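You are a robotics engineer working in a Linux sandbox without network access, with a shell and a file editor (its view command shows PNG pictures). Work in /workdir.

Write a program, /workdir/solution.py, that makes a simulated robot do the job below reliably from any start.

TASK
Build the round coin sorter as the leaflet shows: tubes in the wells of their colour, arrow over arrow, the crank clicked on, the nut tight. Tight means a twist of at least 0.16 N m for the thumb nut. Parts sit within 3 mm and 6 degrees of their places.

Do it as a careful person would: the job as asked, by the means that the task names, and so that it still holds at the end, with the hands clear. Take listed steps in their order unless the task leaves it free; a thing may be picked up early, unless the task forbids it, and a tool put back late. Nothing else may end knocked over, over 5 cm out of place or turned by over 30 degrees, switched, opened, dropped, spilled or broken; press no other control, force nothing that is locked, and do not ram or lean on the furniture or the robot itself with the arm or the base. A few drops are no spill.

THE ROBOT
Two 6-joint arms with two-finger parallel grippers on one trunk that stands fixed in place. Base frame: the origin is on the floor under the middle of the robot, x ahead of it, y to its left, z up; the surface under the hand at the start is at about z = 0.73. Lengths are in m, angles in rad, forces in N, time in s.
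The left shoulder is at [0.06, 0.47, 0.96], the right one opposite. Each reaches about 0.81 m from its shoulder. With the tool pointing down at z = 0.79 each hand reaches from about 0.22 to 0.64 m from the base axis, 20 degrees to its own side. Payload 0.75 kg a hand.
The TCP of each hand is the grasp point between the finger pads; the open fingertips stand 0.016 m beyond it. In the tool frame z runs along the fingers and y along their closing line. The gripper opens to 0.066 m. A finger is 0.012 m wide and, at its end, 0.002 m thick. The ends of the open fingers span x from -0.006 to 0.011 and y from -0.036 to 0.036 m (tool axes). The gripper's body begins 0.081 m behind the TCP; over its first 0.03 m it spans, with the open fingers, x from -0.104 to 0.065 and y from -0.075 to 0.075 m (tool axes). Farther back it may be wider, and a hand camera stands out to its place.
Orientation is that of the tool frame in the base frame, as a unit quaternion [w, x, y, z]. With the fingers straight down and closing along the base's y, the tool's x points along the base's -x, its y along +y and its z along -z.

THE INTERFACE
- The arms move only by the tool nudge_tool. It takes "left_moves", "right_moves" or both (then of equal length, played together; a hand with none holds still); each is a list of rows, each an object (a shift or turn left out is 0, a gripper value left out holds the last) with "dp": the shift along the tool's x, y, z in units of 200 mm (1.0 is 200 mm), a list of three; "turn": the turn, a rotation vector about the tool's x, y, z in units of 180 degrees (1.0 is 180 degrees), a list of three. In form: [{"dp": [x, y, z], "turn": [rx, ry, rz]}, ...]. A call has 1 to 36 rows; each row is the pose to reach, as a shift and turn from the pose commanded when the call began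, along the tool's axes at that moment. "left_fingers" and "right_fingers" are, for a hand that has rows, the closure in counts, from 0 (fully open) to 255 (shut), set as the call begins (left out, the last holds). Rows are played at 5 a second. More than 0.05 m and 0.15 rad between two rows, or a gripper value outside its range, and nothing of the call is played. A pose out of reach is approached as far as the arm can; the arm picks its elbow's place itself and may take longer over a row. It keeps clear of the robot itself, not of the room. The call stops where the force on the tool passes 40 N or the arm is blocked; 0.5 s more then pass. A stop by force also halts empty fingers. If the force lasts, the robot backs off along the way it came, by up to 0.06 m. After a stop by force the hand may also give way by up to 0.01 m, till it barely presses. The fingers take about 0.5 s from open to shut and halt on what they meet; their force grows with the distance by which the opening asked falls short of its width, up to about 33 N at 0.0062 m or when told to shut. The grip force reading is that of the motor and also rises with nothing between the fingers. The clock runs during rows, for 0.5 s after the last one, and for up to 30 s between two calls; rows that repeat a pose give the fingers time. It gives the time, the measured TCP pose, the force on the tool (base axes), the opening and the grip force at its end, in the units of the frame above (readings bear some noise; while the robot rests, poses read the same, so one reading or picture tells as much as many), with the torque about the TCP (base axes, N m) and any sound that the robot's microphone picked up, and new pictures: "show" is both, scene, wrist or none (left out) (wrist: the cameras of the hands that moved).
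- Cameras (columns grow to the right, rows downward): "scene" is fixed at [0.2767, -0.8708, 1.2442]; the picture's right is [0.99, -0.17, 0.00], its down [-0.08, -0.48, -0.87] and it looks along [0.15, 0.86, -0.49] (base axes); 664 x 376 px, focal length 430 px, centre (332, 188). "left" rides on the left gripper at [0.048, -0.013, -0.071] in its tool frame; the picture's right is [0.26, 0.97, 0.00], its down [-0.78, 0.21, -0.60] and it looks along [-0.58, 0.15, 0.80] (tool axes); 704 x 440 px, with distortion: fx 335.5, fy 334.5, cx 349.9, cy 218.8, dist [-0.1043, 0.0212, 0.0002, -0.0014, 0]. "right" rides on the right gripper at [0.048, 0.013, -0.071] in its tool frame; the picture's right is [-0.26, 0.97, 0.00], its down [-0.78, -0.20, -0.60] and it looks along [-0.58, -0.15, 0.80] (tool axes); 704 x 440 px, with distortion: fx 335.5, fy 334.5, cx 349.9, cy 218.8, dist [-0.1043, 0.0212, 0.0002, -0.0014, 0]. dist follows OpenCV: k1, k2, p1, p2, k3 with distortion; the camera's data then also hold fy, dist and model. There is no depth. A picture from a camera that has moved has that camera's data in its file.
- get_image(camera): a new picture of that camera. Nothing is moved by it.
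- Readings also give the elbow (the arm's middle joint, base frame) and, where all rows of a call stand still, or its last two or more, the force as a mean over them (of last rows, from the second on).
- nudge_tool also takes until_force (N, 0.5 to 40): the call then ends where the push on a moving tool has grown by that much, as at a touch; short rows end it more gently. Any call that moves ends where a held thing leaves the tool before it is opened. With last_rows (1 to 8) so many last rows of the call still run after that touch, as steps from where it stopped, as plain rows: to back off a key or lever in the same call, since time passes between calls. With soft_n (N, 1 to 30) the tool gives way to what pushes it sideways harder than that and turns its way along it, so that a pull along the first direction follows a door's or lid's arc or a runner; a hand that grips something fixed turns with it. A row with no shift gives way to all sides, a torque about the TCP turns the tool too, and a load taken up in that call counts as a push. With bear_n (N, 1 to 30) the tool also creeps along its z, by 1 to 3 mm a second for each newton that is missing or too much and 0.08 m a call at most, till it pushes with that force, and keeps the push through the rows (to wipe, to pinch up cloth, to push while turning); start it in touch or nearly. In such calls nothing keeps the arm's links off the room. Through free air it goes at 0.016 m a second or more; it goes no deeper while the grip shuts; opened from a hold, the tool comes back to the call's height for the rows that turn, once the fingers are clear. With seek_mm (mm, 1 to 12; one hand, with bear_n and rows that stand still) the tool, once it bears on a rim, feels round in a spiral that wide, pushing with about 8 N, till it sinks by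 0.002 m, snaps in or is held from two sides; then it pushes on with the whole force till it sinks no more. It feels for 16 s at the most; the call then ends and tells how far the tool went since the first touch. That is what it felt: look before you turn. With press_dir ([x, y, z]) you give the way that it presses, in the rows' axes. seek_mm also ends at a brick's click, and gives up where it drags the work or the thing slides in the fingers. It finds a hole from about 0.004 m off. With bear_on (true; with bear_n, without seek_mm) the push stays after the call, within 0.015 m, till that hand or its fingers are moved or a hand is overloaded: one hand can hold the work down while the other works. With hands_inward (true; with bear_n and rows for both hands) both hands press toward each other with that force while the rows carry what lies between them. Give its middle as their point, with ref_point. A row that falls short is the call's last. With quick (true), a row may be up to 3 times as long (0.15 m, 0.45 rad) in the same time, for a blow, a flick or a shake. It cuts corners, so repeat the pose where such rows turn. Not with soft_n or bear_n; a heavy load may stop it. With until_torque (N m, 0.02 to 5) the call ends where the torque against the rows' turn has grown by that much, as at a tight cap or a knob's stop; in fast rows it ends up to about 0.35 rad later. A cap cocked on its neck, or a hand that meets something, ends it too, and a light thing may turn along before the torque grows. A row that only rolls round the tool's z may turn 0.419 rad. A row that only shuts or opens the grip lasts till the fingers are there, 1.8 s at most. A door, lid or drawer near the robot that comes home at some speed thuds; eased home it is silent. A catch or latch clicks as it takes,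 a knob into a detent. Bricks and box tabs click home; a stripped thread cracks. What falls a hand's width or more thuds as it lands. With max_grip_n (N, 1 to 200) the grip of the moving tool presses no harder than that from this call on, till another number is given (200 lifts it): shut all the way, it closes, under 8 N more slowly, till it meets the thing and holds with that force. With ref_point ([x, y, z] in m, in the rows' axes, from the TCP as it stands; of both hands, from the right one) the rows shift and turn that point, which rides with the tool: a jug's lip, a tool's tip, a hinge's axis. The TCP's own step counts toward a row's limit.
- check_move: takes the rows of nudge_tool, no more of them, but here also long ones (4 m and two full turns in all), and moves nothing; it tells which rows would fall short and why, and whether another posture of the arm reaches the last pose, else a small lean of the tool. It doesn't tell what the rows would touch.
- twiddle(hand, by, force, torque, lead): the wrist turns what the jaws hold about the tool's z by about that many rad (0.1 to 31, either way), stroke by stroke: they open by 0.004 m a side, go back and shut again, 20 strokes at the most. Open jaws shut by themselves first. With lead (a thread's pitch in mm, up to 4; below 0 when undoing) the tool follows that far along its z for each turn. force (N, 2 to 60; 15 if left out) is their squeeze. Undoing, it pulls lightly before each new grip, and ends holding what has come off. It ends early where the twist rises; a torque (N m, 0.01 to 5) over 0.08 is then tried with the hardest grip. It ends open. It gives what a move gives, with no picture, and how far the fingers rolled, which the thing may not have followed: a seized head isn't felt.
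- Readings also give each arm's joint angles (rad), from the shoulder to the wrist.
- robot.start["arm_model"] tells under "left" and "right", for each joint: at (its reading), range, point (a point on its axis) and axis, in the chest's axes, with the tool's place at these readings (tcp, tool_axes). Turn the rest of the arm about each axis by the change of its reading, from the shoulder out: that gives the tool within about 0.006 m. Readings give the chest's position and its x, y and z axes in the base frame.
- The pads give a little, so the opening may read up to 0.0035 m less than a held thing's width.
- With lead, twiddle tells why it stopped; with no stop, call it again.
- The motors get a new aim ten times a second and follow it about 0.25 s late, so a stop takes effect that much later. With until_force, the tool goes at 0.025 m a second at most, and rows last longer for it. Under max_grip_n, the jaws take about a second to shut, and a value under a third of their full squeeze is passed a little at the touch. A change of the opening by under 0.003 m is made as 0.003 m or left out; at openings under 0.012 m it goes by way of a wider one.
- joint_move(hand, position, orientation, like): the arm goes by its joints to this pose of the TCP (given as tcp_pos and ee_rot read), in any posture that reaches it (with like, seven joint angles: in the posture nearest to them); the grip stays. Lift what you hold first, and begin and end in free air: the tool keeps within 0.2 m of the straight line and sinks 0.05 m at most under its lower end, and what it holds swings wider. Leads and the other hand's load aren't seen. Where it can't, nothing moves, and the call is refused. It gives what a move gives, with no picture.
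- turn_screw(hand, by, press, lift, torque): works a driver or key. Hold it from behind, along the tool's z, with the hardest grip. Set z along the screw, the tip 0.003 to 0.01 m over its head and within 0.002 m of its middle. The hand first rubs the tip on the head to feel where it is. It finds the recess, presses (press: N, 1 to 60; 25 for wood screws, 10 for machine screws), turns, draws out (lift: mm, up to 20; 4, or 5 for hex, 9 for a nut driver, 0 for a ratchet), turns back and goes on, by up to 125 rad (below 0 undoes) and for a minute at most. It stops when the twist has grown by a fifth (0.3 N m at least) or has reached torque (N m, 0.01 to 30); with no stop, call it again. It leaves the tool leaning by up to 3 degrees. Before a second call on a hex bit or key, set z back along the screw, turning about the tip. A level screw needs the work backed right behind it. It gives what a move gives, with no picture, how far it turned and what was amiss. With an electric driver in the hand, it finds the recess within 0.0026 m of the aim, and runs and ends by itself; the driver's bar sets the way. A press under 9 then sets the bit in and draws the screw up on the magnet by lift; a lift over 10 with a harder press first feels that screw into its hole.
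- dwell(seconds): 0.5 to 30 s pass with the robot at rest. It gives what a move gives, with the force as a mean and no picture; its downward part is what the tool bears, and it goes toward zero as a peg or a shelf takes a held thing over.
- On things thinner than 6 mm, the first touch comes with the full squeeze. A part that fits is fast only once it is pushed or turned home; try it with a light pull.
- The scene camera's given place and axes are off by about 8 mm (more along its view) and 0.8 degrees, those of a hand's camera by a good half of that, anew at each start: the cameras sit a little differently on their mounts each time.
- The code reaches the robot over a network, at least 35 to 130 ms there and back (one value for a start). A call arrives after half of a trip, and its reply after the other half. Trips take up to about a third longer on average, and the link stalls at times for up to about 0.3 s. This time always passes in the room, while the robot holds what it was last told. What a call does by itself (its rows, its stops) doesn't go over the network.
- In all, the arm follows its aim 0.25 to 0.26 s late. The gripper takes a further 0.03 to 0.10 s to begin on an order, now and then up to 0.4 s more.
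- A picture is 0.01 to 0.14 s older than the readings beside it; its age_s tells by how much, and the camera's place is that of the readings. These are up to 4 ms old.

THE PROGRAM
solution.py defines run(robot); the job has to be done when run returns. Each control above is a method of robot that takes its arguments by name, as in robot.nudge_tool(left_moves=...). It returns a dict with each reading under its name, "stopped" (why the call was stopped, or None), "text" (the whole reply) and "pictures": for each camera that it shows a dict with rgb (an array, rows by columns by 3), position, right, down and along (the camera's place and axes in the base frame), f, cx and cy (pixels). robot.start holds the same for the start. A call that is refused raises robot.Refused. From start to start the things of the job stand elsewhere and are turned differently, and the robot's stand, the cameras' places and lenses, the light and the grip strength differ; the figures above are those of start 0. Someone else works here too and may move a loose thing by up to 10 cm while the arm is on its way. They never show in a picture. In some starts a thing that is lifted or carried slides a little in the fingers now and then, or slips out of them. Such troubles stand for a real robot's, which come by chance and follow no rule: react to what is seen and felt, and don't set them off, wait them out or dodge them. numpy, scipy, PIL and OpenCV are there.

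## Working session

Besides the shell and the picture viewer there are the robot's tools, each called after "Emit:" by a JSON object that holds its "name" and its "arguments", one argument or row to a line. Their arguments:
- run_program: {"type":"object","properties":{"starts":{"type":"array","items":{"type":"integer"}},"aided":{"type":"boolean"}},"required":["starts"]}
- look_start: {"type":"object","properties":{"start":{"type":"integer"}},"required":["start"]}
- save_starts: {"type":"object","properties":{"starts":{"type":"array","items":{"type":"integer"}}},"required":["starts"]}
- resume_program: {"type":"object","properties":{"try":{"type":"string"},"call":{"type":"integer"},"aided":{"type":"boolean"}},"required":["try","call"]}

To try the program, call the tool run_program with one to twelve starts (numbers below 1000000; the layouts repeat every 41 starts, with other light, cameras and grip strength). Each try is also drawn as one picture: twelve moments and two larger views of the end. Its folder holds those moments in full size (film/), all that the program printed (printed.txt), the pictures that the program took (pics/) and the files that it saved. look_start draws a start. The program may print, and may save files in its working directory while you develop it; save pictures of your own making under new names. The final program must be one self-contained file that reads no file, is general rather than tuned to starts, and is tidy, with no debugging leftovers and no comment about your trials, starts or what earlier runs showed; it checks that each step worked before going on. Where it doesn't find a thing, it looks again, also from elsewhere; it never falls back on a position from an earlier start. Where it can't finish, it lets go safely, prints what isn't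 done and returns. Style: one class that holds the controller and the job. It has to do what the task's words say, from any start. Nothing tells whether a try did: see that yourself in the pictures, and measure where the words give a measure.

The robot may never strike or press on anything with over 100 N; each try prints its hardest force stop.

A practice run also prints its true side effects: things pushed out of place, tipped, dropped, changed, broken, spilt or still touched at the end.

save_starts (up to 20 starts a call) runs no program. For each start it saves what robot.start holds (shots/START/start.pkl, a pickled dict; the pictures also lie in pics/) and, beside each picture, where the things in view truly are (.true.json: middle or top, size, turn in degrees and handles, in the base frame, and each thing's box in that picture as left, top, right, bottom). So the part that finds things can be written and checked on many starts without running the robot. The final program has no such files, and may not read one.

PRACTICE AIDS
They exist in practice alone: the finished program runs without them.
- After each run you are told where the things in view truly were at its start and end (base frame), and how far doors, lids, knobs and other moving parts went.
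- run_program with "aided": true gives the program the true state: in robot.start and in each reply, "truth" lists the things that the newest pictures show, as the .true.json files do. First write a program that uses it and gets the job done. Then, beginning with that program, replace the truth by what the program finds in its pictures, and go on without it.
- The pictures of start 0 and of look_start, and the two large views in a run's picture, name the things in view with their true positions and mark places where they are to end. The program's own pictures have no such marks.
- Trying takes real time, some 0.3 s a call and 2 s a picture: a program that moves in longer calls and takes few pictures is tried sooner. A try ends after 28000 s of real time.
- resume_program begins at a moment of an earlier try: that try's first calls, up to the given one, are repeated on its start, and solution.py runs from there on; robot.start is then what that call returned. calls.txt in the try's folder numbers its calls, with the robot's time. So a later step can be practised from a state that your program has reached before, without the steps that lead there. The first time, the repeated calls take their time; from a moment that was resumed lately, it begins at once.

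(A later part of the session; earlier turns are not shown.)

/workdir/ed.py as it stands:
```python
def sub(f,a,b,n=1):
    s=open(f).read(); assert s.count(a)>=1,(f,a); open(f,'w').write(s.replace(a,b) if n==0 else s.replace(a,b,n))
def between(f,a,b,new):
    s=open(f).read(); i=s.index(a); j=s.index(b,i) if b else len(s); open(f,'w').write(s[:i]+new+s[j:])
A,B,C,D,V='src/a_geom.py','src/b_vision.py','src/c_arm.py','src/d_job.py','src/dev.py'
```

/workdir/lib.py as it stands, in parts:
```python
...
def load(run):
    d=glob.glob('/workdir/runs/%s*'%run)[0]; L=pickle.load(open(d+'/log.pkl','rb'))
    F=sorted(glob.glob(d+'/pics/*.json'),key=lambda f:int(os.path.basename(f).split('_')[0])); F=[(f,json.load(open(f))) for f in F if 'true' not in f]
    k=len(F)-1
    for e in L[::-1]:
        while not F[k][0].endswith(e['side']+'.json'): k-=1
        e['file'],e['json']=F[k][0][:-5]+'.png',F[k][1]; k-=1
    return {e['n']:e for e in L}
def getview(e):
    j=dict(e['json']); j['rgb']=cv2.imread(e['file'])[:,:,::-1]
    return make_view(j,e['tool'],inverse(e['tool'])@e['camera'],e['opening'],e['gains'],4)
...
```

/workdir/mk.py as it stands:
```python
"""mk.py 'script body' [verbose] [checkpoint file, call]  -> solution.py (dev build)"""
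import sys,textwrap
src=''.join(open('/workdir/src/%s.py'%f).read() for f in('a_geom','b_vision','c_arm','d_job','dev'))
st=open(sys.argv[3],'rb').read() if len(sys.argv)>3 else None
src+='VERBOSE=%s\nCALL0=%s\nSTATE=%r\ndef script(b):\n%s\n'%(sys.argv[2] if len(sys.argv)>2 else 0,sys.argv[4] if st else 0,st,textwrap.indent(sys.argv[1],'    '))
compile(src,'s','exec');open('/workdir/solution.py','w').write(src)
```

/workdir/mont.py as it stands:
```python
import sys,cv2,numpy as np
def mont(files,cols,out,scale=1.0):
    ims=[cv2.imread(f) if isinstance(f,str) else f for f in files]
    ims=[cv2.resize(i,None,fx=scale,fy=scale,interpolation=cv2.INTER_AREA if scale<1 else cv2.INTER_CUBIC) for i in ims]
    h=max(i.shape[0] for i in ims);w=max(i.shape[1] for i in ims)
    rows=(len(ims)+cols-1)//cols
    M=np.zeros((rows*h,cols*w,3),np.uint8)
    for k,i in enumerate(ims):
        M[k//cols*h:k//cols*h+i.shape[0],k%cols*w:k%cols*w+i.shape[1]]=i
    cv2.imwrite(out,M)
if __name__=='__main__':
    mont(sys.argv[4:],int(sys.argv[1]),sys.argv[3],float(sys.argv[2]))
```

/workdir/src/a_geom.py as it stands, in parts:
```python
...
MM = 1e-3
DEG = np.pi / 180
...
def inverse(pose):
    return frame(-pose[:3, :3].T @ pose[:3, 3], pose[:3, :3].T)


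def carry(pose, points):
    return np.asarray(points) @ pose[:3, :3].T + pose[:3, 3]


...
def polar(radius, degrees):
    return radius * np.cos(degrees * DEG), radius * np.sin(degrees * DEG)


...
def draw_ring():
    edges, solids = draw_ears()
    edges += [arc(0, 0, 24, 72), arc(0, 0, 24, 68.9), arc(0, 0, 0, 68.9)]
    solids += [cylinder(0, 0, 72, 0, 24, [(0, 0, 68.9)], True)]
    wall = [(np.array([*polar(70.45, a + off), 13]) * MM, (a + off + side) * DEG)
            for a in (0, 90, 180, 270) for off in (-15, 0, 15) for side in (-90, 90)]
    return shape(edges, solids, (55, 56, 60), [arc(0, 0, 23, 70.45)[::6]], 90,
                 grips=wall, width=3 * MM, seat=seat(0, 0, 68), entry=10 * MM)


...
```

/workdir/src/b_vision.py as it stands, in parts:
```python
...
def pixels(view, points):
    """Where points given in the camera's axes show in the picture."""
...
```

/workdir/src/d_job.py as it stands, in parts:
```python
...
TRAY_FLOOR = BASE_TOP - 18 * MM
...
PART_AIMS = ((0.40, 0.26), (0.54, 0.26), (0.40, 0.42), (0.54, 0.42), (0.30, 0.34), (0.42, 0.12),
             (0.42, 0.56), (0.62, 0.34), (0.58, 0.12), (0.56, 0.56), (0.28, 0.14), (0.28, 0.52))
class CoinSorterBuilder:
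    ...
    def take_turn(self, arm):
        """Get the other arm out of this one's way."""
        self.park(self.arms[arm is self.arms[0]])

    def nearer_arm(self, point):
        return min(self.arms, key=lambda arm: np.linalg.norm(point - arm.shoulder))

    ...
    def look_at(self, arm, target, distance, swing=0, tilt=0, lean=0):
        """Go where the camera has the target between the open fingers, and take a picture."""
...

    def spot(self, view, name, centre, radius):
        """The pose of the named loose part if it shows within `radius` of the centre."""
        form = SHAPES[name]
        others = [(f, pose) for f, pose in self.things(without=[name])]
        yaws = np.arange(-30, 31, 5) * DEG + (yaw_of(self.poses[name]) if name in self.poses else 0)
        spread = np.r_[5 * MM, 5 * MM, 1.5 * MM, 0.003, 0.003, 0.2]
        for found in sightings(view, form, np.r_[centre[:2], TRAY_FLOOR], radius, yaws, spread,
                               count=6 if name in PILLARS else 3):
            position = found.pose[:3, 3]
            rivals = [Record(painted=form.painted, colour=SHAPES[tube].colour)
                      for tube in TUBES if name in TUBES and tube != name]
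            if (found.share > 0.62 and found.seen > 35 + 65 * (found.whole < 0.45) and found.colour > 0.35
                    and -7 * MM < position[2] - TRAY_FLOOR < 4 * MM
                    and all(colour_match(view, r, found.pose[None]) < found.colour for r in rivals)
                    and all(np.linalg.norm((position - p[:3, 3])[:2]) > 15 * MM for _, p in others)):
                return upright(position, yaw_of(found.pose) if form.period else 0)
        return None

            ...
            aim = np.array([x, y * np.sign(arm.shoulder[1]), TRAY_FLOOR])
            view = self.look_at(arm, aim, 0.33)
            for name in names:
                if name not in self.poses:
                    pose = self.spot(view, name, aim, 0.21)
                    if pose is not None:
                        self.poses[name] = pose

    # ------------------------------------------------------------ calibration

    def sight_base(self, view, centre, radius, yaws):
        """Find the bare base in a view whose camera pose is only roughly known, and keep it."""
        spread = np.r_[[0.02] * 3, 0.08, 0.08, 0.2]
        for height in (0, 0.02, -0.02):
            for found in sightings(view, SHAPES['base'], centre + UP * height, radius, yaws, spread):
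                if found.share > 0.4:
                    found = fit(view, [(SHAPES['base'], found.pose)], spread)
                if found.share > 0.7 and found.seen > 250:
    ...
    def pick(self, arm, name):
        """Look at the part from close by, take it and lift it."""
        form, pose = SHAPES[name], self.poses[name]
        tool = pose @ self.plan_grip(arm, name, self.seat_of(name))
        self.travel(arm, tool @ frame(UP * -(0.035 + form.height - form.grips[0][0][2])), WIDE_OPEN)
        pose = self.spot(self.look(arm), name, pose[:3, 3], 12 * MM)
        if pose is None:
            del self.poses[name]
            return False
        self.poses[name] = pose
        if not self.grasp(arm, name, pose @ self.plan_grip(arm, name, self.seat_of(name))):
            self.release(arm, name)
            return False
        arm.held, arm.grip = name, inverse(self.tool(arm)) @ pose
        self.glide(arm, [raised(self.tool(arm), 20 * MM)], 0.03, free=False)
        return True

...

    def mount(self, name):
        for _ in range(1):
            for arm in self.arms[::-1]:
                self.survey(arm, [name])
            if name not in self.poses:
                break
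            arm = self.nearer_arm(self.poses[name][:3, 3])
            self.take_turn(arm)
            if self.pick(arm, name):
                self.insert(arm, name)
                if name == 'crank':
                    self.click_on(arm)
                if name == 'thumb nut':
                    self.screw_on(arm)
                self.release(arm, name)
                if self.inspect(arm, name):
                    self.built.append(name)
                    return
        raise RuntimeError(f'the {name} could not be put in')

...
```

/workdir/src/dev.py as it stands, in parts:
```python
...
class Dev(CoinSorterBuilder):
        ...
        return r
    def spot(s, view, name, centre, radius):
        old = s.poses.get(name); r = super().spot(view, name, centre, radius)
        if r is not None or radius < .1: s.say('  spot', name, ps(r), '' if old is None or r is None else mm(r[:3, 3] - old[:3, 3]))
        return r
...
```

View /workdir/v/m.png

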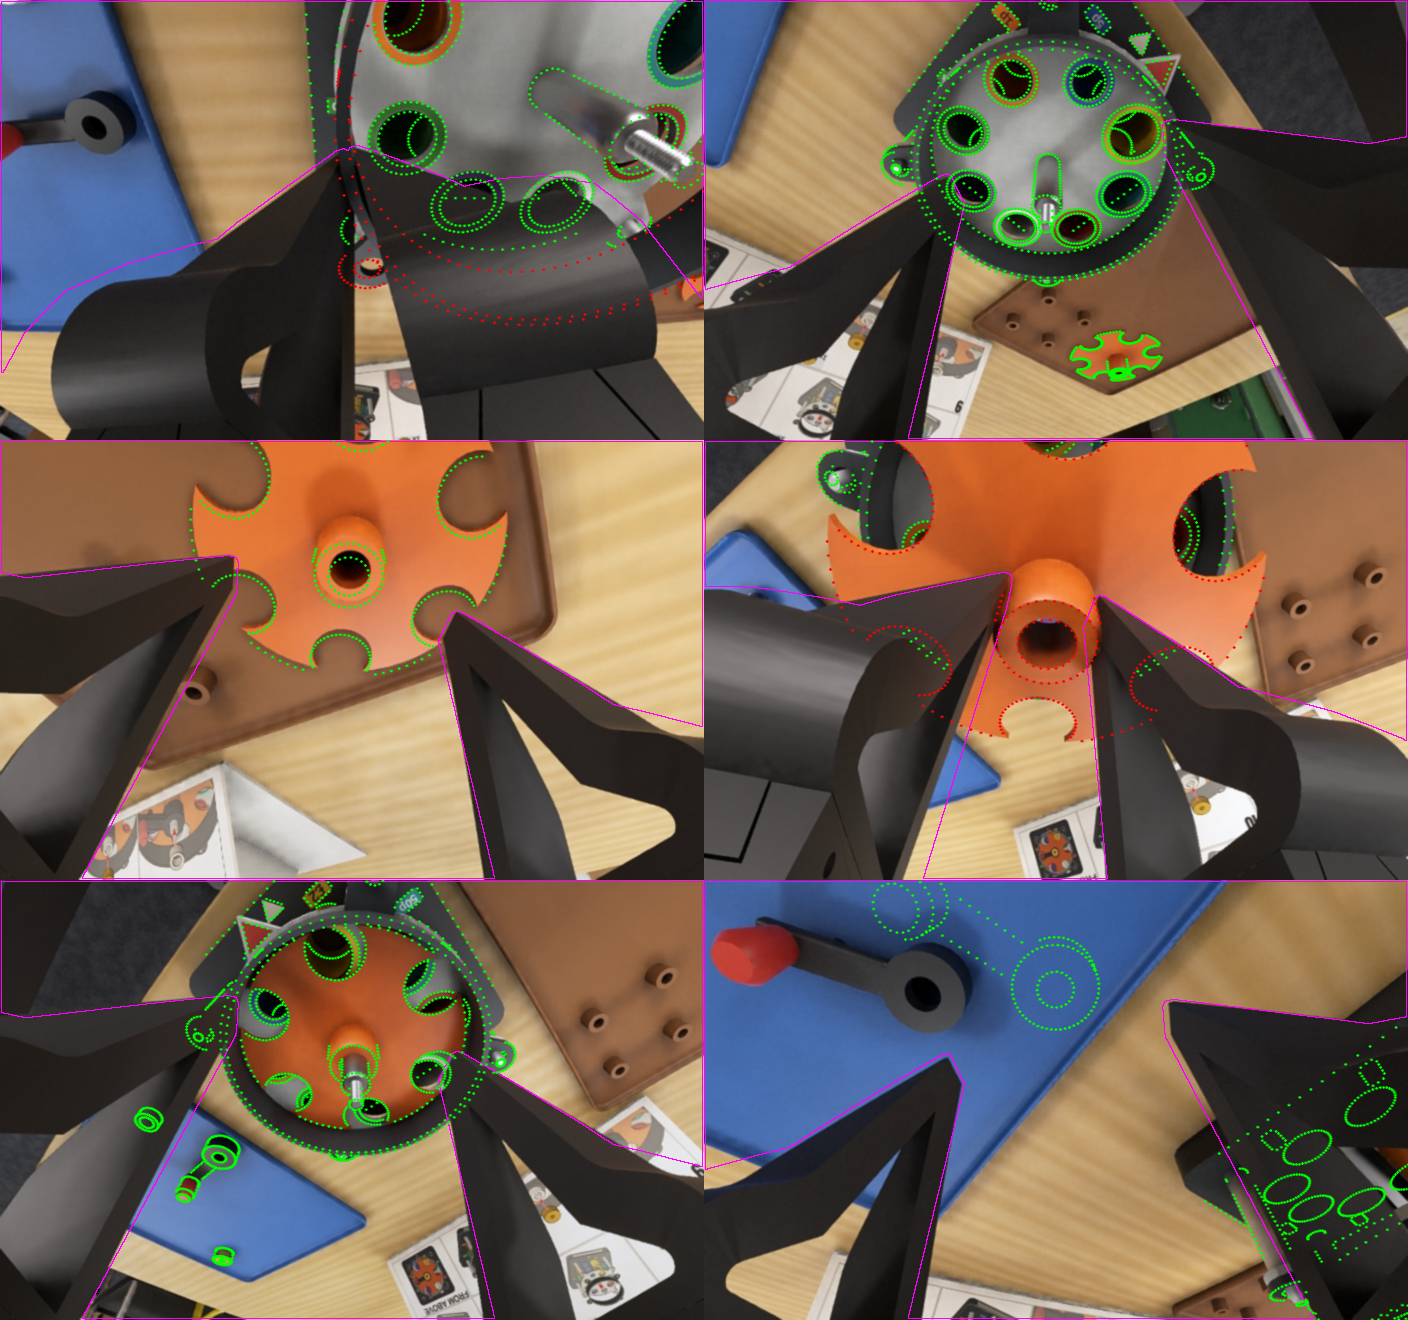

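```bash
cd /workdir && python3 - <<'E'
from ed import *
sub(A,'''    wall = [(np.array([*polar(70.45, a + off), 13]) * MM, (a + off + side) * DEG)
            for a in (0, 90, 180, 270) for off in (-15, 0, 15) for side in (-90, 90)]''','''    # The ring is taken by its wall just ahead of an ear, which the hand's camera then sees.
    wall = [(np.array([*polar(70.45, a + side * off), 13]) * MM, (a + side * (off + 90)) * DEG)
            for a in CORNERS for off in (16, 22) for side in (-1, 1)]''')
sub(D,'''    def spot(self, view, name, centre, radius):''','''    def spot(self, view, name, centre, radius, any_yaw=False):''')
sub(D,'''        spread = np.r_[5 * MM, 5 * MM, 1.5 * MM, 0.003, 0.003, 0.2]
''','''        if any_yaw:
            yaws = np.arange(-0.5, 0.5, 7.5 * DEG / max(form.period, 1)) * form.period
        spread = np.r_[5 * MM, 5 * MM, 1.5 * MM, 0.003, 0.003, 0.2]
''')
sub(D,'''    # ------------------------------------------------------------ calibration
''','''    def search(self, name):
        """Look for a part that is not where it was: first near there, then all over the table."""
        last = self.poses.pop(name)[:2, 3]
        aims = [(x, y * side) for x, y in PART_AIMS for side in (-1, 1)]
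        for aim in [last, *sorted(aims, key=lambda aim: np.linalg.norm(aim - last))]:
            aim = np.r_[aim, TRAY_FLOOR]
            arm = self.nearer_arm(aim)
            self.take_turn(arm)
            pose = self.spot(self.look_at(arm, aim, 0.3), name, aim, 0.13, any_yaw=True)
            if pose is not None:
                self.poses[name] = pose
                return
        raise RuntimeError(f'the {name} was not found')

    # ------------------------------------------------------------ calibration
''')
sub(D,'''            del self.poses[name]
            return False''','''            self.search(name)
            return False''')
sub(D,"    def mount(self, name):\n        for _ in range(1):","    def mount(self, name):\n        for _ in range(3):")
sub(V,'''    def spot(s, view, name, centre, radius):
        old = s.poses.get(name); r = super().spot(view, name, centre, radius)''','''    def spot(s, view, name, centre, radius, **k):
        old = s.poses.get(name); r = super().spot(view, name, centre, radius, **k)''')
E
python3 mk.py "for n in PARTS[15:]: b.mount(n)" 2 runs/012_start0/ck_crank.pkl 445
```

```text
(no output)
```

Emit:
{"name": "resume_program", "arguments": {
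  "try": "012_start0",
  "call": 445
}}

```text
start 0: the program ran to its end; ended at 986 s after 118 calls; force stops 0; side effects: none; picture: runs/013_start0/film.png
truly, at the start (base frame, m): round coin sorter base middle [0.474, -0.06, 0.741], turned -90.0 degrees; five pence tube middle [0.4, 0.278, 0.771], turned -90.0 degrees; one penny tube middle [0.32, 0.344, 0.771], turned -90.0 degrees; twenty pence tube middle [0.4, 0.146, 0.771], turned -90.0 degrees; one pound tube middle [0.32, 0.212, 0.771], turned -90.0 degrees; ten pence tube middle [0.4, 0.344, 0.771], turned -90.0 degrees; two pence tube middle [0.32, 0.278, 0.771], turned -90.0 degrees; fifty pence tube middle [0.32, 0.146, 0.771], turned -90.0 degrees; two pound tube middle [0.4, 0.212, 0.771], turned -90.0 degrees; pillar middle [0.505, 0.2, 0.78], turned -90.0 degrees; pillar middle [0.57, 0.2, 0.78], turned -90.0 degrees; pillar middle [0.505, 0.14, 0.78], turned -90.0 degrees; pillar middle [0.57, 0.14, 0.78], turned -90.0 degrees; gauge plate middle [0.508, -0.288, 0.766], turned -90.0 degrees; hopper ring middle [0.334, -0.39, 0.746], turned -90.0 degrees; coin wheel middle [0.54, 0.307, 0.747], turned -90.0 degrees
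truly, at the end (base frame, m): round coin sorter base middle [0.348, -0.003, 0.741], turned -93.0 degrees; five pence tube middle [0.302, -0.021, 0.773], turned -93.0 degrees; one penny tube middle [0.329, -0.051, 0.773], turned -93.0 degrees; twenty pence tube middle [0.368, -0.052, 0.773], turned -92.0 degrees; one pound tube middle [0.397, -0.025, 0.773], turned -89.0 degrees; ten pence tube middle [0.399, 0.015, 0.773], turned -91.0 degrees; two pence tube middle [0.373, 0.044, 0.773], turned -97.0 degrees; fifty pence tube middle [0.334, 0.045, 0.773], turned -93.0 degrees; two pound tube middle [0.304, 0.019, 0.773], turned -94.0 degrees; pillar middle [0.41, -0.068, 0.784], turned -105.0 degrees; pillar middle [0.286, -0.062, 0.784], turned -106.0 degrees; pillar middle [0.416, 0.056, 0.784], turned -85.0 degrees; pillar middle [0.292, 0.062, 0.784], turned -79.0 degrees; gauge plate middle [0.342, -0.003, 0.848], turned -93.0 degrees; hopper ring middle [0.35, -0.004, 0.832], turned -93.0 degrees; coin wheel middle [0.35, -0.004, 0.833], turned -92.0 degrees
v lower 22 [ 0.6 -0.2  1.1] [-0.1  0.1 -0.2] off [  0.1 -14.    0.5  -0.4  -2.9   1.3] [-9.4, -16.2, -2.1]
[555 917]    lower (0.006, 0.0025) [ 0.6 -0.2  1.1] [-0.1  0.1 -0.2] off [  0.1 -14.    0.5  -0.4  -2.9   1.3] [-9.4, -16.2, -2.1] 0.027
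   !! stopped 556 the force on the tool changed by as much as was asked; the commanded pose is now the measured one
t: 971.4
left_tcp_pos: [0.3239, 0.394, 1.0054]
left_ee_rot: [-0.004, 0.142, 0.989, -0.042]
left_contact_force: [-0.3, -0.4, 0.6]
left_wrist_torque: [-0.02, -0.01, 0.01]
left_opening: 0.0659
left_grasp_force: 0.1
left_joint angles: [0.218, -0.258, 0.0, 2.033, 0.087, 1.37, -0.086]
left_elbow: [0.0409, 0.4741, 1.2649]
right_tcp_pos: [0.3571, 0.0073, 0.9215]
right_ee_rot: [0.002, 0.847, 0.532, -0.011]
t: 971.4
left_tcp_pos: [0.3239, 0.394, 1.0054]
left_ee_rot: [-0.004, 0.142, 0.989, -0.042]
left_contact_force: [-0.3, -0.4, 0.6]
left_wrist_torque: [-0.02, -0.01, 0.01]
left_opening: 0.0659
left_grasp_force: 0.1
left_joint angles: [0.218, -0.258, 0.0, 2.033, 0.087, 1.37, -0.086]
left_elbow: [0.0409, 0.4741, 1.2649]
right_tcp_pos: [0.3571, 0.0073, 0.9215]
right_ee_rot: [0.002, 0.847, 0.532, -0.011]
right_contact_force: [-9.4, -14.6, -5.6]
right_wrist_torque: [0.27, -0.28, -0.01]
right_opening: 0.0659
right_grasp_force: 0.1
right_joint angles: [1.012, 0.862, 0.0, 0.67, 0.007, 1.628, 3.032]
right_elbow: [0.2011, -0.2442, 1.11]
chest position: [-0.0, -0.0001, 0.9601]
chest axes: [[1.0, 0.0, 0.0], [0.0, 1.0, 0.0], [0.0, 0.0, 1.0]]
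stopped: the force on the tool changed by as much as was asked; the commanded pose is now the measured one
fingers rolled: 4.171
strokes: 4 ['stopped', 'text', 't', 'left_tcp_pos', 'left_ee_rot', 'left_contact_force', 'left_wrist_torque', 'left_opening', 'left_grasp_force', 'left_joint angles', 'left_elbow', 'right_tcp_pos', 'right_ee_rot', 'right_contact_force', 'right_wrist_torque', 'right_opening', 'right_grasp_force', 'right_joint angles', 'right_elbow', 'chest position', 'chest axes', 'fingers rolled', 'strokes', 'pictures'] 0.029589997855364647
[560 976]       mv r 4 dq [  0 -93  57   1 -40  -2] miss [-1.6 -0.9  9.9  1.9 -0.1 -7. ] xyz [-0.5 -1.7 -2.5] F [2.2, 4.5, -4.6]
[562 985]       mv r 31 dq [   60  -202   360   -47  -149 -3025] miss [ -0.2   3.7 -12.3  -4.   10.   -1.9] xyz [1.2 0.2 1.8] F [9.8, 18.6, 2.7]
[563 985]   sorter n844 s0.63 d[-0.9 -2.3 -0.4] r[ 0.3 -0.2  0.4]
[563 985] INSPECT thumb nut True [-0.1  0.4 -0.3] [-0.2  0.1  0. ]
[563 985] == checkpoint end
real 286 s
```

```bash
cd /workdir && grep -v ' mv [lr] \|^left_\|^chest\|^right_[eojg]' runs/013_start0/printed.txt | cut -c1-170 | head -150
```

```text
[445 736] == checkpoint crank
[446 740]   plan crank right yaw 50 tilt 0 stretch 0.401 0.563
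[448 744]   spot crank None 
[450 746]   spot crank [ 411.5 -272.4  732.8] y13.0 l0.0 
[450 746]   plan crank right yaw 50 tilt 0 stretch 0.405 0.563
[452 750]   spot crank [ 410.6 -272.5  733.3] y12.7 l0.0 [-0.9 -0.   0.6]
[452 750]   plan crank right yaw 50 tilt 0 stretch 0.404 0.563
[453 752]    settle 0 [1.2 0.1 1.4] [ 0.2 -0.4 -0.3]
[454 754]       mv lower 5 [ 0.5 -0.3 10.3] [ 0.  -0.2 -0.3] off [-3.2 -3.   0.9  3.2 -7.7 -5. ] [-0.3, 1.1, 5.2]
[455 756]       mv lower 4 [ 0.9 -0.7 -1.4] [ 0.1 -0.3 -0.4] off [-2.3 -6.2  0.3  4.7 -1.9 -6. ] [1.7, 1.2, 4.5]
[455 756]    lower (0.015,) [ 0.9 -0.7 -1.4] [ 0.1 -0.3 -0.4] off [-2.3 -6.2  0.3  4.7 -1.9 -6. ] [1.7, 1.2, 4.5] 0.0477
[456 757]       mv settle 2 [-1.4 -0.5 -1.9] [ 0.1  0.2 -0.2] off [-1.2 -7.  -4.7 -2.1  1.9 -1.4] [-6.5, -4.3, 2.0]
[457 758]       mv settle 2 [-2.1 -1.3 -2. ] [-0.2  0.5 -0.2] off [-0.5 -7.8 -8.9 -3.2  1.7 -2.3] [-7.7, -3.5, 1.8]
[458 759]       mv settle 2 [-1.  -1.3 -1.5] [-0.2  0.3 -0. ] off [  0.7  -7.5 -12.2  -2.1   3.9  -1.7] [-7.9, -4.5, 2.4]
[459 760]       mv settle 2 [ 1.1 -0.2 -0.2] [-0.2  0.2 -0. ] off [ 1.1 -8.4 -7.3  1.   0.2 -3.8] [-8.1, -6.6, 2.3]
[460 761]       mv settle 2 [ 1.2  0.2 -0.1] [-0.1  0.1 -0. ] off [ 2.  -7.9 -5.5  0.   0.7 -2.5] [-5.8, -3.9, 2.4]
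[461 762]       mv settle 2 [ 1.2  0.3 -0.2] [-0.1  0.1 -0. ] off [ 2.6 -8.3 -3.1 -0.   0.4 -2.1] [0.6, -1.7, 2.2]
[462 763]       mv settle 2 [ 0.8  0.8 -0.4] [-0.2  0.2  0.2] off [ 0.7 -9.4  0.2  3.2 -1.7 -2.3] [3.0, 1.7, 2.7]
[463 764]       mv settle 2 [-0.8 -0.1 -1.3] [-0.3  0.2  0.2] off [-1.  -8.7 -3.8  5.9  1.2 -3.1] [3.7, 3.3, 2.9]
[463 764]    settle 8 [-0.8 -0.1 -1.3] [-0.3  0.2  0.2]
[464 765]   grasp crank True 35.2 36.0
[467 772]   grip n144 s0.69 d[0.8 1.  0.1] r[ 0.1 -0.1 -0.8]
[467 772]   sorter n350 s0.75 d[-0.4 -0.3  0.5] r[0.1 0.1 0.1]
[469 775]       mv settle 2 [-0.8 -0.2 -1.2] [-0.1  0.1  0.1] off [ 0.6 -9.9 -4.7 -0.1  1.7  5. ] [4.0, 5.6, 3.3]
[470 776]       mv settle 2 [-0.8 -0.2 -1.4] [-0.1  0.1  0.1] off [ -0.  -10.   -8.2  -0.5   4.    5.6] [-3.6, -4.3, 1.3]
[471 777]       mv settle 2 [-0.7 -0.1 -1.4] [ 0.   0.1 -0.2] off [  0.1  -9.2 -13.3  -2.5   8.2   2.6] [-9.5, -17.4, -2.2]
[472 778]       mv settle 2 [-0.4  0.4 -0.5] [ 0.1  0.  -0.2] off [ -0.5  -9.6 -13.2  -3.    9.2  -0.2] [-7.3, -11.2, -0.2]
[472 778]    settle 4 [-0.4  0.4 -0.5] [ 0.1  0.  -0.2]
[473 779]       mv lower 3 [ 0.2  1.4 20. ] [ 0.3 -0.2 -0.2] off [-0.7 -8.4 -0.4 -2.3 -0.6 -0.7] [2.1, 3.4, 5.1]
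[474 784]       mv lower 22 [-0.5  0.3 17. ] [-0.3 -0.  -0.2] off [ -2.1 -14.4   0.1   0.9  -4.7  -2.6] [-10.4, -16.6, -2.1]
[475 785]       mv lower 3 [ 0.6  1.9 14.9] [ 0.  -0.1 -0.1] off [ -1.4 -15.4  15.   -0.1 -13.   -0.2] [0.7, 1.8, 4.0]
[476 790]       mv lower 22 [-0.7 -0.4  8.5] [-0.3  0.2 -0.1] off [ -0.2 -16.3  -7.4  -3.    2.6   0.9] [2.2, 3.6, 0.9]
[477 792]       mv lower 3 [-0.2  0.7  8. ] [-0.  -0.  -0.1] off [ -1.1 -11.5   2.1  -1.1  -5.6  -0.6] [2.5, 4.1, 3.5]
[478 793]       mv lower 3 [0.2 1.  2.6] [ 0.2 -0.1 -0. ] off [ 0.1 -9.3 -0.1 -3.2 -1.7  3.1] [2.4, 4.0, 4.5]
[479 794]       mv lower 2 [0.6 1.2 0.2] [ 0.2 -0.1 -0. ] off [  0.3 -11.1   4.   -3.2  -3.9   3.1] [2.0, 2.5, 4.8]
[479 794]    lower (0.006, 0.0025) [0.6 1.2 0.2] [ 0.2 -0.1 -0. ] off [  0.3 -11.1   4.   -3.2  -3.9   3.1] [2.0, 2.5, 4.8] 0.0348
[480 796]       mv press 6 [351.2   0.3 858.8] [  69.8 -165.2    0.2] off [-1.3 -9.4 -2.6  1.7  1.2 -3.3] [-1.2, -2.4, 3.5]
t: 795.8
right_tcp_pos: [0.3511, 0.0051, 0.8592]
right_contact_force: [-1.2, -2.4, 3.5]
right_mean force: [-2.31, -3.48, 2.6]
right_wrist_torque: [-0.07, -0.07, 0.02]
right joints allow a turn about the tool's z of: [2.793, -3.142]
[481 798]       mv press 6 [351.1  -0.  856.8] [  69.9 -165.     0.4] off [-0.8  3.6  5.   0.5 -1.1  1.3] [-5.3, -9.6, 7.1]
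t: 797.7
right_tcp_pos: [0.351, 0.0048, 0.8572]
right_contact_force: [-5.3, -9.6, 7.1]
right_mean force: [-4.41, -6.97, 7.96]
right_wrist_torque: [0.32, -0.14, 0.02]
right joints allow a turn about the tool's z of: [2.793, -3.142]
[482 800]       mv press 6 [351.2   0.1 856.6] [  70.  -165.1    0.4] off [-1.2 14.4 10.5  1.1 -0.2 -1. ] [7.3, 13.3, 18.0]
t: 799.5
right_tcp_pos: [0.3511, 0.005, 0.857]
right_contact_force: [7.3, 13.3, 18.0]
right_mean force: [6.75, 11.43, 18.53]
right_wrist_torque: [-0.46, 0.26, -0.02]
right joints allow a turn about the tool's z of: [2.793, -3.142]
[486 805]   sorter n747 s0.82 d[ 0.2 -0.1 -0.4] r[-0.  -0.2 -0.1]
[486 805] INSPECT crank False [ 0.   0.1 -6.9] [-0.2 -0.4  0.3]
[486 805] == checkpoint collar
[486 805]   plan collar right yaw 50 tilt 0 stretch 0.328 0.566
[488 809]   spot collar [ 295.9 -246.1  733.4] y0.0 l0.0 [-1.3  0.3 -0.2]
[488 809]   plan collar right yaw 50 tilt 0 stretch 0.327 0.566
[489 811]    settle 0 [-0.3 -0.9 -0. ] [-0.2 -0.  -0. ]
[490 813]       mv lower 5 [-0.9 -0.7  2. ] [-0.1  0.   0.5] off [ 0.9 -2.9  1.2  2.1 -4.5  2.8] [1.1, 0.8, 4.9]
[491 814]       mv lower 2 [-1.1 -0.9 -0.9] [-0.1  0.   0.4] off [ 0.6 -5.3  0.4  2.8 -1.4  1.8] [1.7, 1.4, 5.5]
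[491 814]    lower (0.015,) [-1.1 -0.9 -0.9] [-0.1  0.   0.4] off [ 0.6 -5.3  0.4  2.8 -1.4  1.8] [1.7, 1.4, 5.5] 0.0359
[492 815]       mv settle 2 [-1.9 -0.3 -1.1] [0.1 0.2 0. ] off [-0.  -5.9 -3.2 -5.   1.8  6.6] [-3.3, -1.7, 4.1]
[493 816]       mv settle 2 [-1.9 -0.4 -1.1] [0.  0.3 0. ] off [ -0.1  -6.4  -6.  -12.    2.7  13.1] [-6.7, -5.3, 3.4]
[494 817]       mv settle 2 [-0.7 -1.2 -0.5] [-0.3  0.2  0. ] off [ 0.2 -5.9 -6.7 -7.2 -0.6  9.8] [-6.3, -4.4, 3.4]
[495 818]       mv settle 2 [-0.5 -1.  -0.5] [-0.3  0.2  0. ] off [ 0.4 -6.4 -6.7 -5.3 -3.5  8.8] [-6.4, -5.2, 2.7]
[496 819]       mv settle 2 [-0.4 -0.7 -0.4] [-0.2  0.1 -0.1] off [-0.4 -5.8 -7.9 -1.8 -4.   3.7] [-1.8, -2.4, 1.6]
[496 819]    settle 5 [-0.4 -0.7 -0.4] [-0.2  0.1 -0.1]
[497 820]   grasp collar True 22.6 24.0
[500 827]   grip n58 s0.93 d[-0.2  0.4 -0.2] r[-0.4  0.4 -0. ]
[500 827]   sorter n510 s0.68 d[-0.5  0.1  0.4] r[-0.  -0.1 -0.1]
[501 828]    settle 0 [ 0.4 -0.1  0.1] [ 0.1  0.3 -0.1]
[502 830]       mv lower 3 [-0.2  0.2 -0.1] [ 0.   0.2 -0.1] off [  2.1 -10.5   5.6  -2.7  -6.7   1.7] [1.9, 3.1, 4.7]
[502 830]    lower (0.006, 0.0025) [-0.2  0.2 -0.1] [ 0.   0.2 -0.1] off [  2.1 -10.5   5.6  -2.7  -6.7   1.7] [1.9, 3.1, 4.7] 0.0222
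[506 834]   sorter n869 s0.82 d[ 0.3 -0.2 -0.2] r[ 0.  -0.1  0.1]
[506 834] INSPECT collar False [0.2 0.3 3. ] [ 0.1 -0.2 -0. ]
[506 834] == checkpoint thumb nut
[506 834]   plan thumb nut right yaw 30 tilt 0 stretch 0.455 0.568
[508 841]   spot thumb nut [ 510.3 -428.   733.4] y0.0 l0.0 [-1.1  1.8  0.3]
[508 841]   plan thumb nut right yaw 30 tilt 0 stretch 0.454 0.568
[509 842]    settle 0 [-0.6  0.4  0.6] [ 0.  -0.1 -0.2]
[510 844]       mv lower 5 [-1.2  0.1  6.7] [-0.1  0.2 -0.2] off [ 1.7 -7.2  1.2 -0.2 -9.3 -3.1] [-0.2, -1.3, 5.2]
[511 845]       mv lower 3 [-1.7 -0.2  0.6] [-0.1  0.3 -0.3] off [  1.8  -5.6   0.6   0.8 -12.4  -4. ] [-1.2, -0.7, 4.6]
[511 845]    lower (0.015,) [-1.7 -0.2  0.6] [-0.1  0.3 -0.3] off [  1.8  -5.6   0.6   0.8 -12.4  -4. ] [-1.2, -0.7, 4.6] 0.0389
[512 846]       mv settle 2 [-0.7  0.4 -0.5] [0.  0.1 0.2] off [  1.3  -8.6   2.4  -0.9 -14.    1.5] [-6.5, -0.8, 5.0]
[512 846]    settle 1 [-0.7  0.4 -0.5] [0.  0.1 0.2]
[513 848]   grasp thumb nut True 27.0 27.4
[516 856]   grip n59 s0.81 d[-2.2  0.3  1.3] r[ 0.9 -3.1  0.1]
[516 856]   sorter n506 s0.71 d[-0.1  0.2  0. ] r[-0.1 -0.1 -0.1]
[518 858]       mv settle 2 [ 0.6 -0.3 -0.4] [-0.2  0.1  0. ] off [ -1.9 -12.9  -5.5   2.5  -2.8  -2. ] [-12.8, -20.1, -3.1]
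[519 860]       mv settle 2 [ 0.8 -0.  -0.2] [-0.2  0.1  0. ] off [ -1.2 -14.9  -2.1   3.2  -4.1  -1. ] [-3.4, -4.4, 0.1]
[520 860]       mv settle 2 [ 0.8 -0.  -0.4] [-0.2  0.1  0. ] off [ -0.5 -14.9  -3.    3.9  -1.8   0.2] [-1.1, -1.8, 1.0]
[521 862]       mv settle 2 [ 0.7 -0.1 -0.6] [-0.2  0.2  0. ] off [  0.6 -15.9  -2.8   3.2  -1.1   1.9] [3.4, 3.6, 1.8]
[522 863]       mv settle 2 [ 0.5 -0.1 -0.8] [-0.2  0.2  0. ] off [  1.3 -15.3  -5.8   2.8   2.2   3.2] [2.4, 2.8, 1.8]
[522 863]    settle 5 [ 0.5 -0.1 -0.8] [-0.2  0.2  0. ]
[523 864]       mv lower 3 [ 0.1 -0.6  7.1] [-0.5  0.3  0. ] off [  1.2  -9.7   7.4   3.  -13.9   2.3] [-5.5, -8.6, 3.5]
[524 865]       mv lower 3 [1.5 1.5 7.3] [ 0.2 -0.1 -0. ] off [  1.4  -3.7  17.2   2.7 -15.5   1.8] [6.7, 10.2, 15.3]
[525 870]       mv lower 22 [0.7 0.8 7. ] [ 0.2  0.  -0.4] off [ 1.5 -2.  -0.6  1.2 -0.8 -3.9] [-7.1, -13.5, 3.6]
[525 870]    lower (0.006, 0.0025) [0.7 0.8 7. ] [ 0.2  0.  -0.4] off [ 1.5 -2.  -0.6  1.2 -0.8 -3.9] [-7.1, -13.5, 3.6] 0.027
[528 873]   grip n57 s0.81 d[ 0.1  0.  -0.1] r[0.2 0.2 0. ]
[528 873]   sorter n509 s0.68 d[ 0.1  0.6 -0.2] r[-0.1 -0.1 -0.1]
[530 876]       mv settle 2 [ 0.1 -0.6 -1. ] [-0.6  0.2  0.3] off [  3.7 -17.7   2.4   1.4  -8.5   4.7] [-11.1, -19.9, -3.1]
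[531 877]       mv settle 2 [ 0.5  0.5 -1. ] [-0.2  0.1 -0.3] off [  3.8 -15.5  -3.9   1.4   1.2  -1.5] [3.6, 5.9, 3.0]
[532 878]       mv settle 2 [-0.4  0.5  0.4] [-0.2  0.3  0.1] off [  3.6 -15.9  -0.7  -0.9  -2.    1. ] [-10.9, -19.3, -3.5]
[533 879]       mv settle 2 [-0.4  0.6  0.4] [-0.2  0.3  0.1] off [  3.3 -16.4   1.4  -2.5  -3.1   1.8] [-7.4, -13.3, -1.8]
[534 880]       mv settle 2 [-0.6  0.4 -0.2] [-0.4  0.3  0.1] off [  2.3 -17.1   1.9  -2.7  -3.5   1.9] [4.6, 5.4, 4.0]
[535 881]       mv settle 2 [-0.7  0.3 -0.4] [-0.4  0.4  0.1] off [  2.  -18.1   2.4  -4.6  -4.4   2.7] [1.8, 3.1, 3.0]
[536 882]       mv settle 2 [-0.8  0.3 -0.6] [-0.4  0.4  0.1] off [  1.4 -17.8   0.4  -6.2  -2.8   3.3] [1.4, 2.5, 1.7]
[537 884]       mv settle 2 [-0.7  0.2 -0.6] [-0.4  0.4  0.1] off [  1.  -17.7  -1.5  -7.8  -1.7   4.1] [-3.8, -6.1, -0.5]
[537 884]    settle 8 [-0.7  0.2 -0.6] [-0.4  0.4  0.1]
[538 885]       mv lower 3 [0.  0.5 7.4] [-0.5  0.2  0.1] off [  0.8 -11.4  12.   -4.9 -12.5   3.1] [8.9, 15.0, 13.7]
[539 886]       mv lower 3 [0.7 1.5 7.8] [ 0.1 -0.1  0. ] off [  0.9  -1.2  14.6  -5.2 -13.9   2.6] [8.5, 13.6, 16.6]
[540 891]       mv lower 22 [0.8 1.5 7.7] [-0.1 -0.3  0.1] off [-0.5 -5.5  7.4 -0.9 -3.7  3.2] [2.0, 4.4, 9.3]
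[540 891]    lower (0.006, 0.0025) [0.8 1.5 7.7] [-0.1 -0.3  0.1] off [-0.5 -5.5  7.4 -0.9 -3.7  3.2] [2.0, 4.4, 9.3] 0.027
[543 894]   grip n56 s0.75 d[ 0. -0. -0.] r[0.3 0.2 0. ]
[543 894]   sorter n502 s0.67 d[0.3 0.2 0.1] r[-0.2 -0.2  0. ]
[545 897]       mv settle 2 [-0.1 -0.3 -2. ] [0.  0.2 0.2] off [ -0.2 -10.5  -7.2  -1.5   3.9  -2.6] [2.7, 5.5, 3.5]
[545 897]    settle 1 [-0.1 -0.3 -2. ] [0.  0.2 0.2]
[546 898]       mv lower 3 [-0.   0.2  7.3] [0.3 0.2 0.1] off [ 0.2 -6.1 -1.5 -3.  -1.4 -2.9] [9.3, 15.5, 12.8]
[547 899]       mv lower 3 [0.9 1.3 7.6] [ 0.8 -0.2  0.1] off [ 0.6  2.1  4.3 -3.3 -4.1 -3.1] [6.3, 11.3, 15.3]
[548 904]       mv lower 22 [0.5 0.  7.2] [0.1 0.2 0.2] off [ 1.  -9.9  6.8 -2.9 -8.7 -2.1] [-9.9, -16.8, 0.3]
[548 904]    lower (0.006, 0.0025) [0.5 0.  7.2] [0.1 0.2 0.2] off [ 1.  -9.9  6.8 -2.9 -8.7 -2.1] [-9.9, -16.8, 0.3] 0.027
[551 908]   grip n56 s0.71 d[-0.1 -0.1  0.1] r[ 0.2 -0.4  0. ]
[551 908]   sorter n535 s0.69 d[-0.   0.3  0. ] r[-0.2 -0.1  0.1]
[552 909]    settle 0 [-0.   0.6  0.8] [ 0.  -0.2 -0.1]
[553 910]       mv lower 3 [0.2 0.2 7.7] [-0.  -0.1 -0.1] off [-2.  -9.6  2.9  2.3 -6.8 -0.7] [0.6, 3.1, 4.2]
[554 912]       mv lower 3 [1.  1.2 7.3] [ 0.4 -0.3 -0.2] off [ -1.7  -4.   11.3   2.1 -12.3  -1.2] [7.2, 14.2, 14.3]
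[555 917]       mv lower 22 [ 0.6 -0.2  1.1] [-0.1  0.1 -0.2] off [  0.1 -14.    0.5  -0.4  -2.9   1.3] [-9.4, -16.2, -2.1]
[555 917]    lower (0.006, 0.0025) [ 0.6 -0.2  1.1] [-0.1  0.1 -0.2] off [  0.1 -14.    0.5  -0.4  -2.9   1.3] [-9.4, -16.2, -2.1] 0.027
   !! stopped 556 the force on the tool changed by as much as was asked; the commanded pose is now the measured one
t: 971.4
right_tcp_pos: [0.3571, 0.0073, 0.9215]
t: 971.4
right_tcp_pos: [0.3571, 0.0073, 0.9215]
right_contact_force: [-9.4, -14.6, -5.6]
right_wrist_torque: [0.27, -0.28, -0.01]
stopped: the force on the tool changed by as much as was asked; the commanded pose is now the measured one
fingers rolled: 4.171
strokes: 4 ['stopped', 'text', 't', 'left_tcp_pos', 'left_ee_rot', 'left_contact_force', 'left_wrist_torque', 'left_opening', 'left_grasp_force', 'left_joint angles', 'le
[563 985]   sorter n844 s0.63 d[-0.9 -2.3 -0.4] r[ 0.3 -0.2  0.4]
[563 985] INSPECT thumb nut True [-0.1  0.4 -0.3] [-0.2  0.1  0. ]
[563 985] == checkpoint end
real 286 s
```

View /workdir/runs/013_start0/film.png

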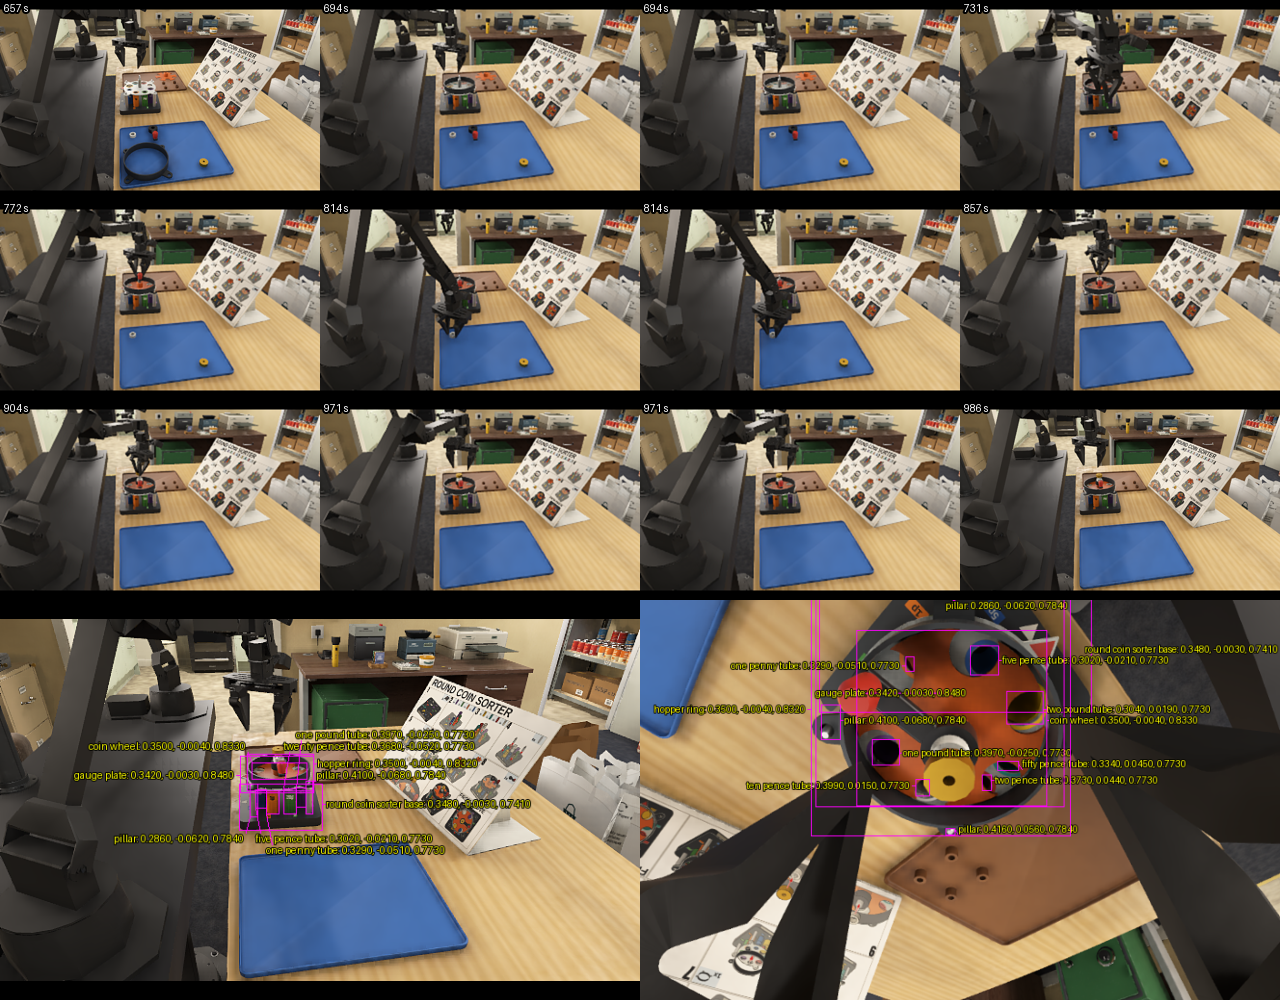

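```bash
cd /workdir && grep -n -i 'sound\|click\|hear' runs/013_start0/printed.txt | head; sed -n '/^\[482/,/^\[483/p' runs/013_start0/printed.txt | cut -c1-600 | tail -9; python3 - <<'E'
from lib import *
L=load('013'); print(list(L)); ims=[]
for n in (467,486,506,516,557,563):
    e=L[n]; v=getview(e); p=carry(e['poses']['gauge plate'],[0,0,.045]); uv=pixels(v,carry(inverse(v.camera),p)).astype(int)
    im=cv2.imread(e['file']); im=(255*(im/255.)**.7).astype(np.uint8); im=cv2.copyMakeBorder(im,200,200,200,200,0)
    ims.append(cv2.resize(im[uv[1]+100:uv[1]+300,uv[0]+80:uv[0]+320],None,fx=2.4,fy=2.4,interpolation=cv2.INTER_CUBIC))
mont(ims,3,'v/m.png',1)
E
```

```text
stopped: the force on the tool changed by as much as was asked; the commanded pose is now the measured one
fingers rolled: 4.171
strokes: 4 ['stopped', 'text', 't', 'left_tcp_pos', 'left_ee_rot', 'left_contact_force', 'left_wrist_torque', 'left_opening', 'left_grasp_force', 'left_joint angles', 'left_elbow', 'right_tcp_pos', 'right_ee_rot', 'right_contact_force', 'right_wrist_torque', 'right_opening', 'right_grasp_force', 'right_joint angles', 'right_elbow', 'chest position', 'chest axes', 'fingers rolled', 'strokes', 'pictures'] 0.029589997855364647
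[560 976]       mv r 4 dq [  0 -93  57   1 -40  -2] miss [-1.6 -0.9  9.9  1.9 -0.1 -7. ] xyz [-0.5 -1.7 -2.5] F [2.2, 4.5, -4.6]
[562 985]       mv r 31 dq [   60  -202   360   -47  -149 -3025] miss [ -0.2   3.7 -12.3  -4.   10.   -1.9] xyz [1.2 0.2 1.8] F [9.8, 18.6, 2.7]
[563 985]   sorter n844 s0.63 d[-0.9 -2.3 -0.4] r[ 0.3 -0.2  0.4]
[563 985] INSPECT thumb nut True [-0.1  0.4 -0.3] [-0.2  0.1  0. ]
[563 985] == checkpoint end
real 286 s
[448, 450, 452, 467, 486, 488, 500, 506, 508, 516, 528, 543, 551, 557, 563]
```

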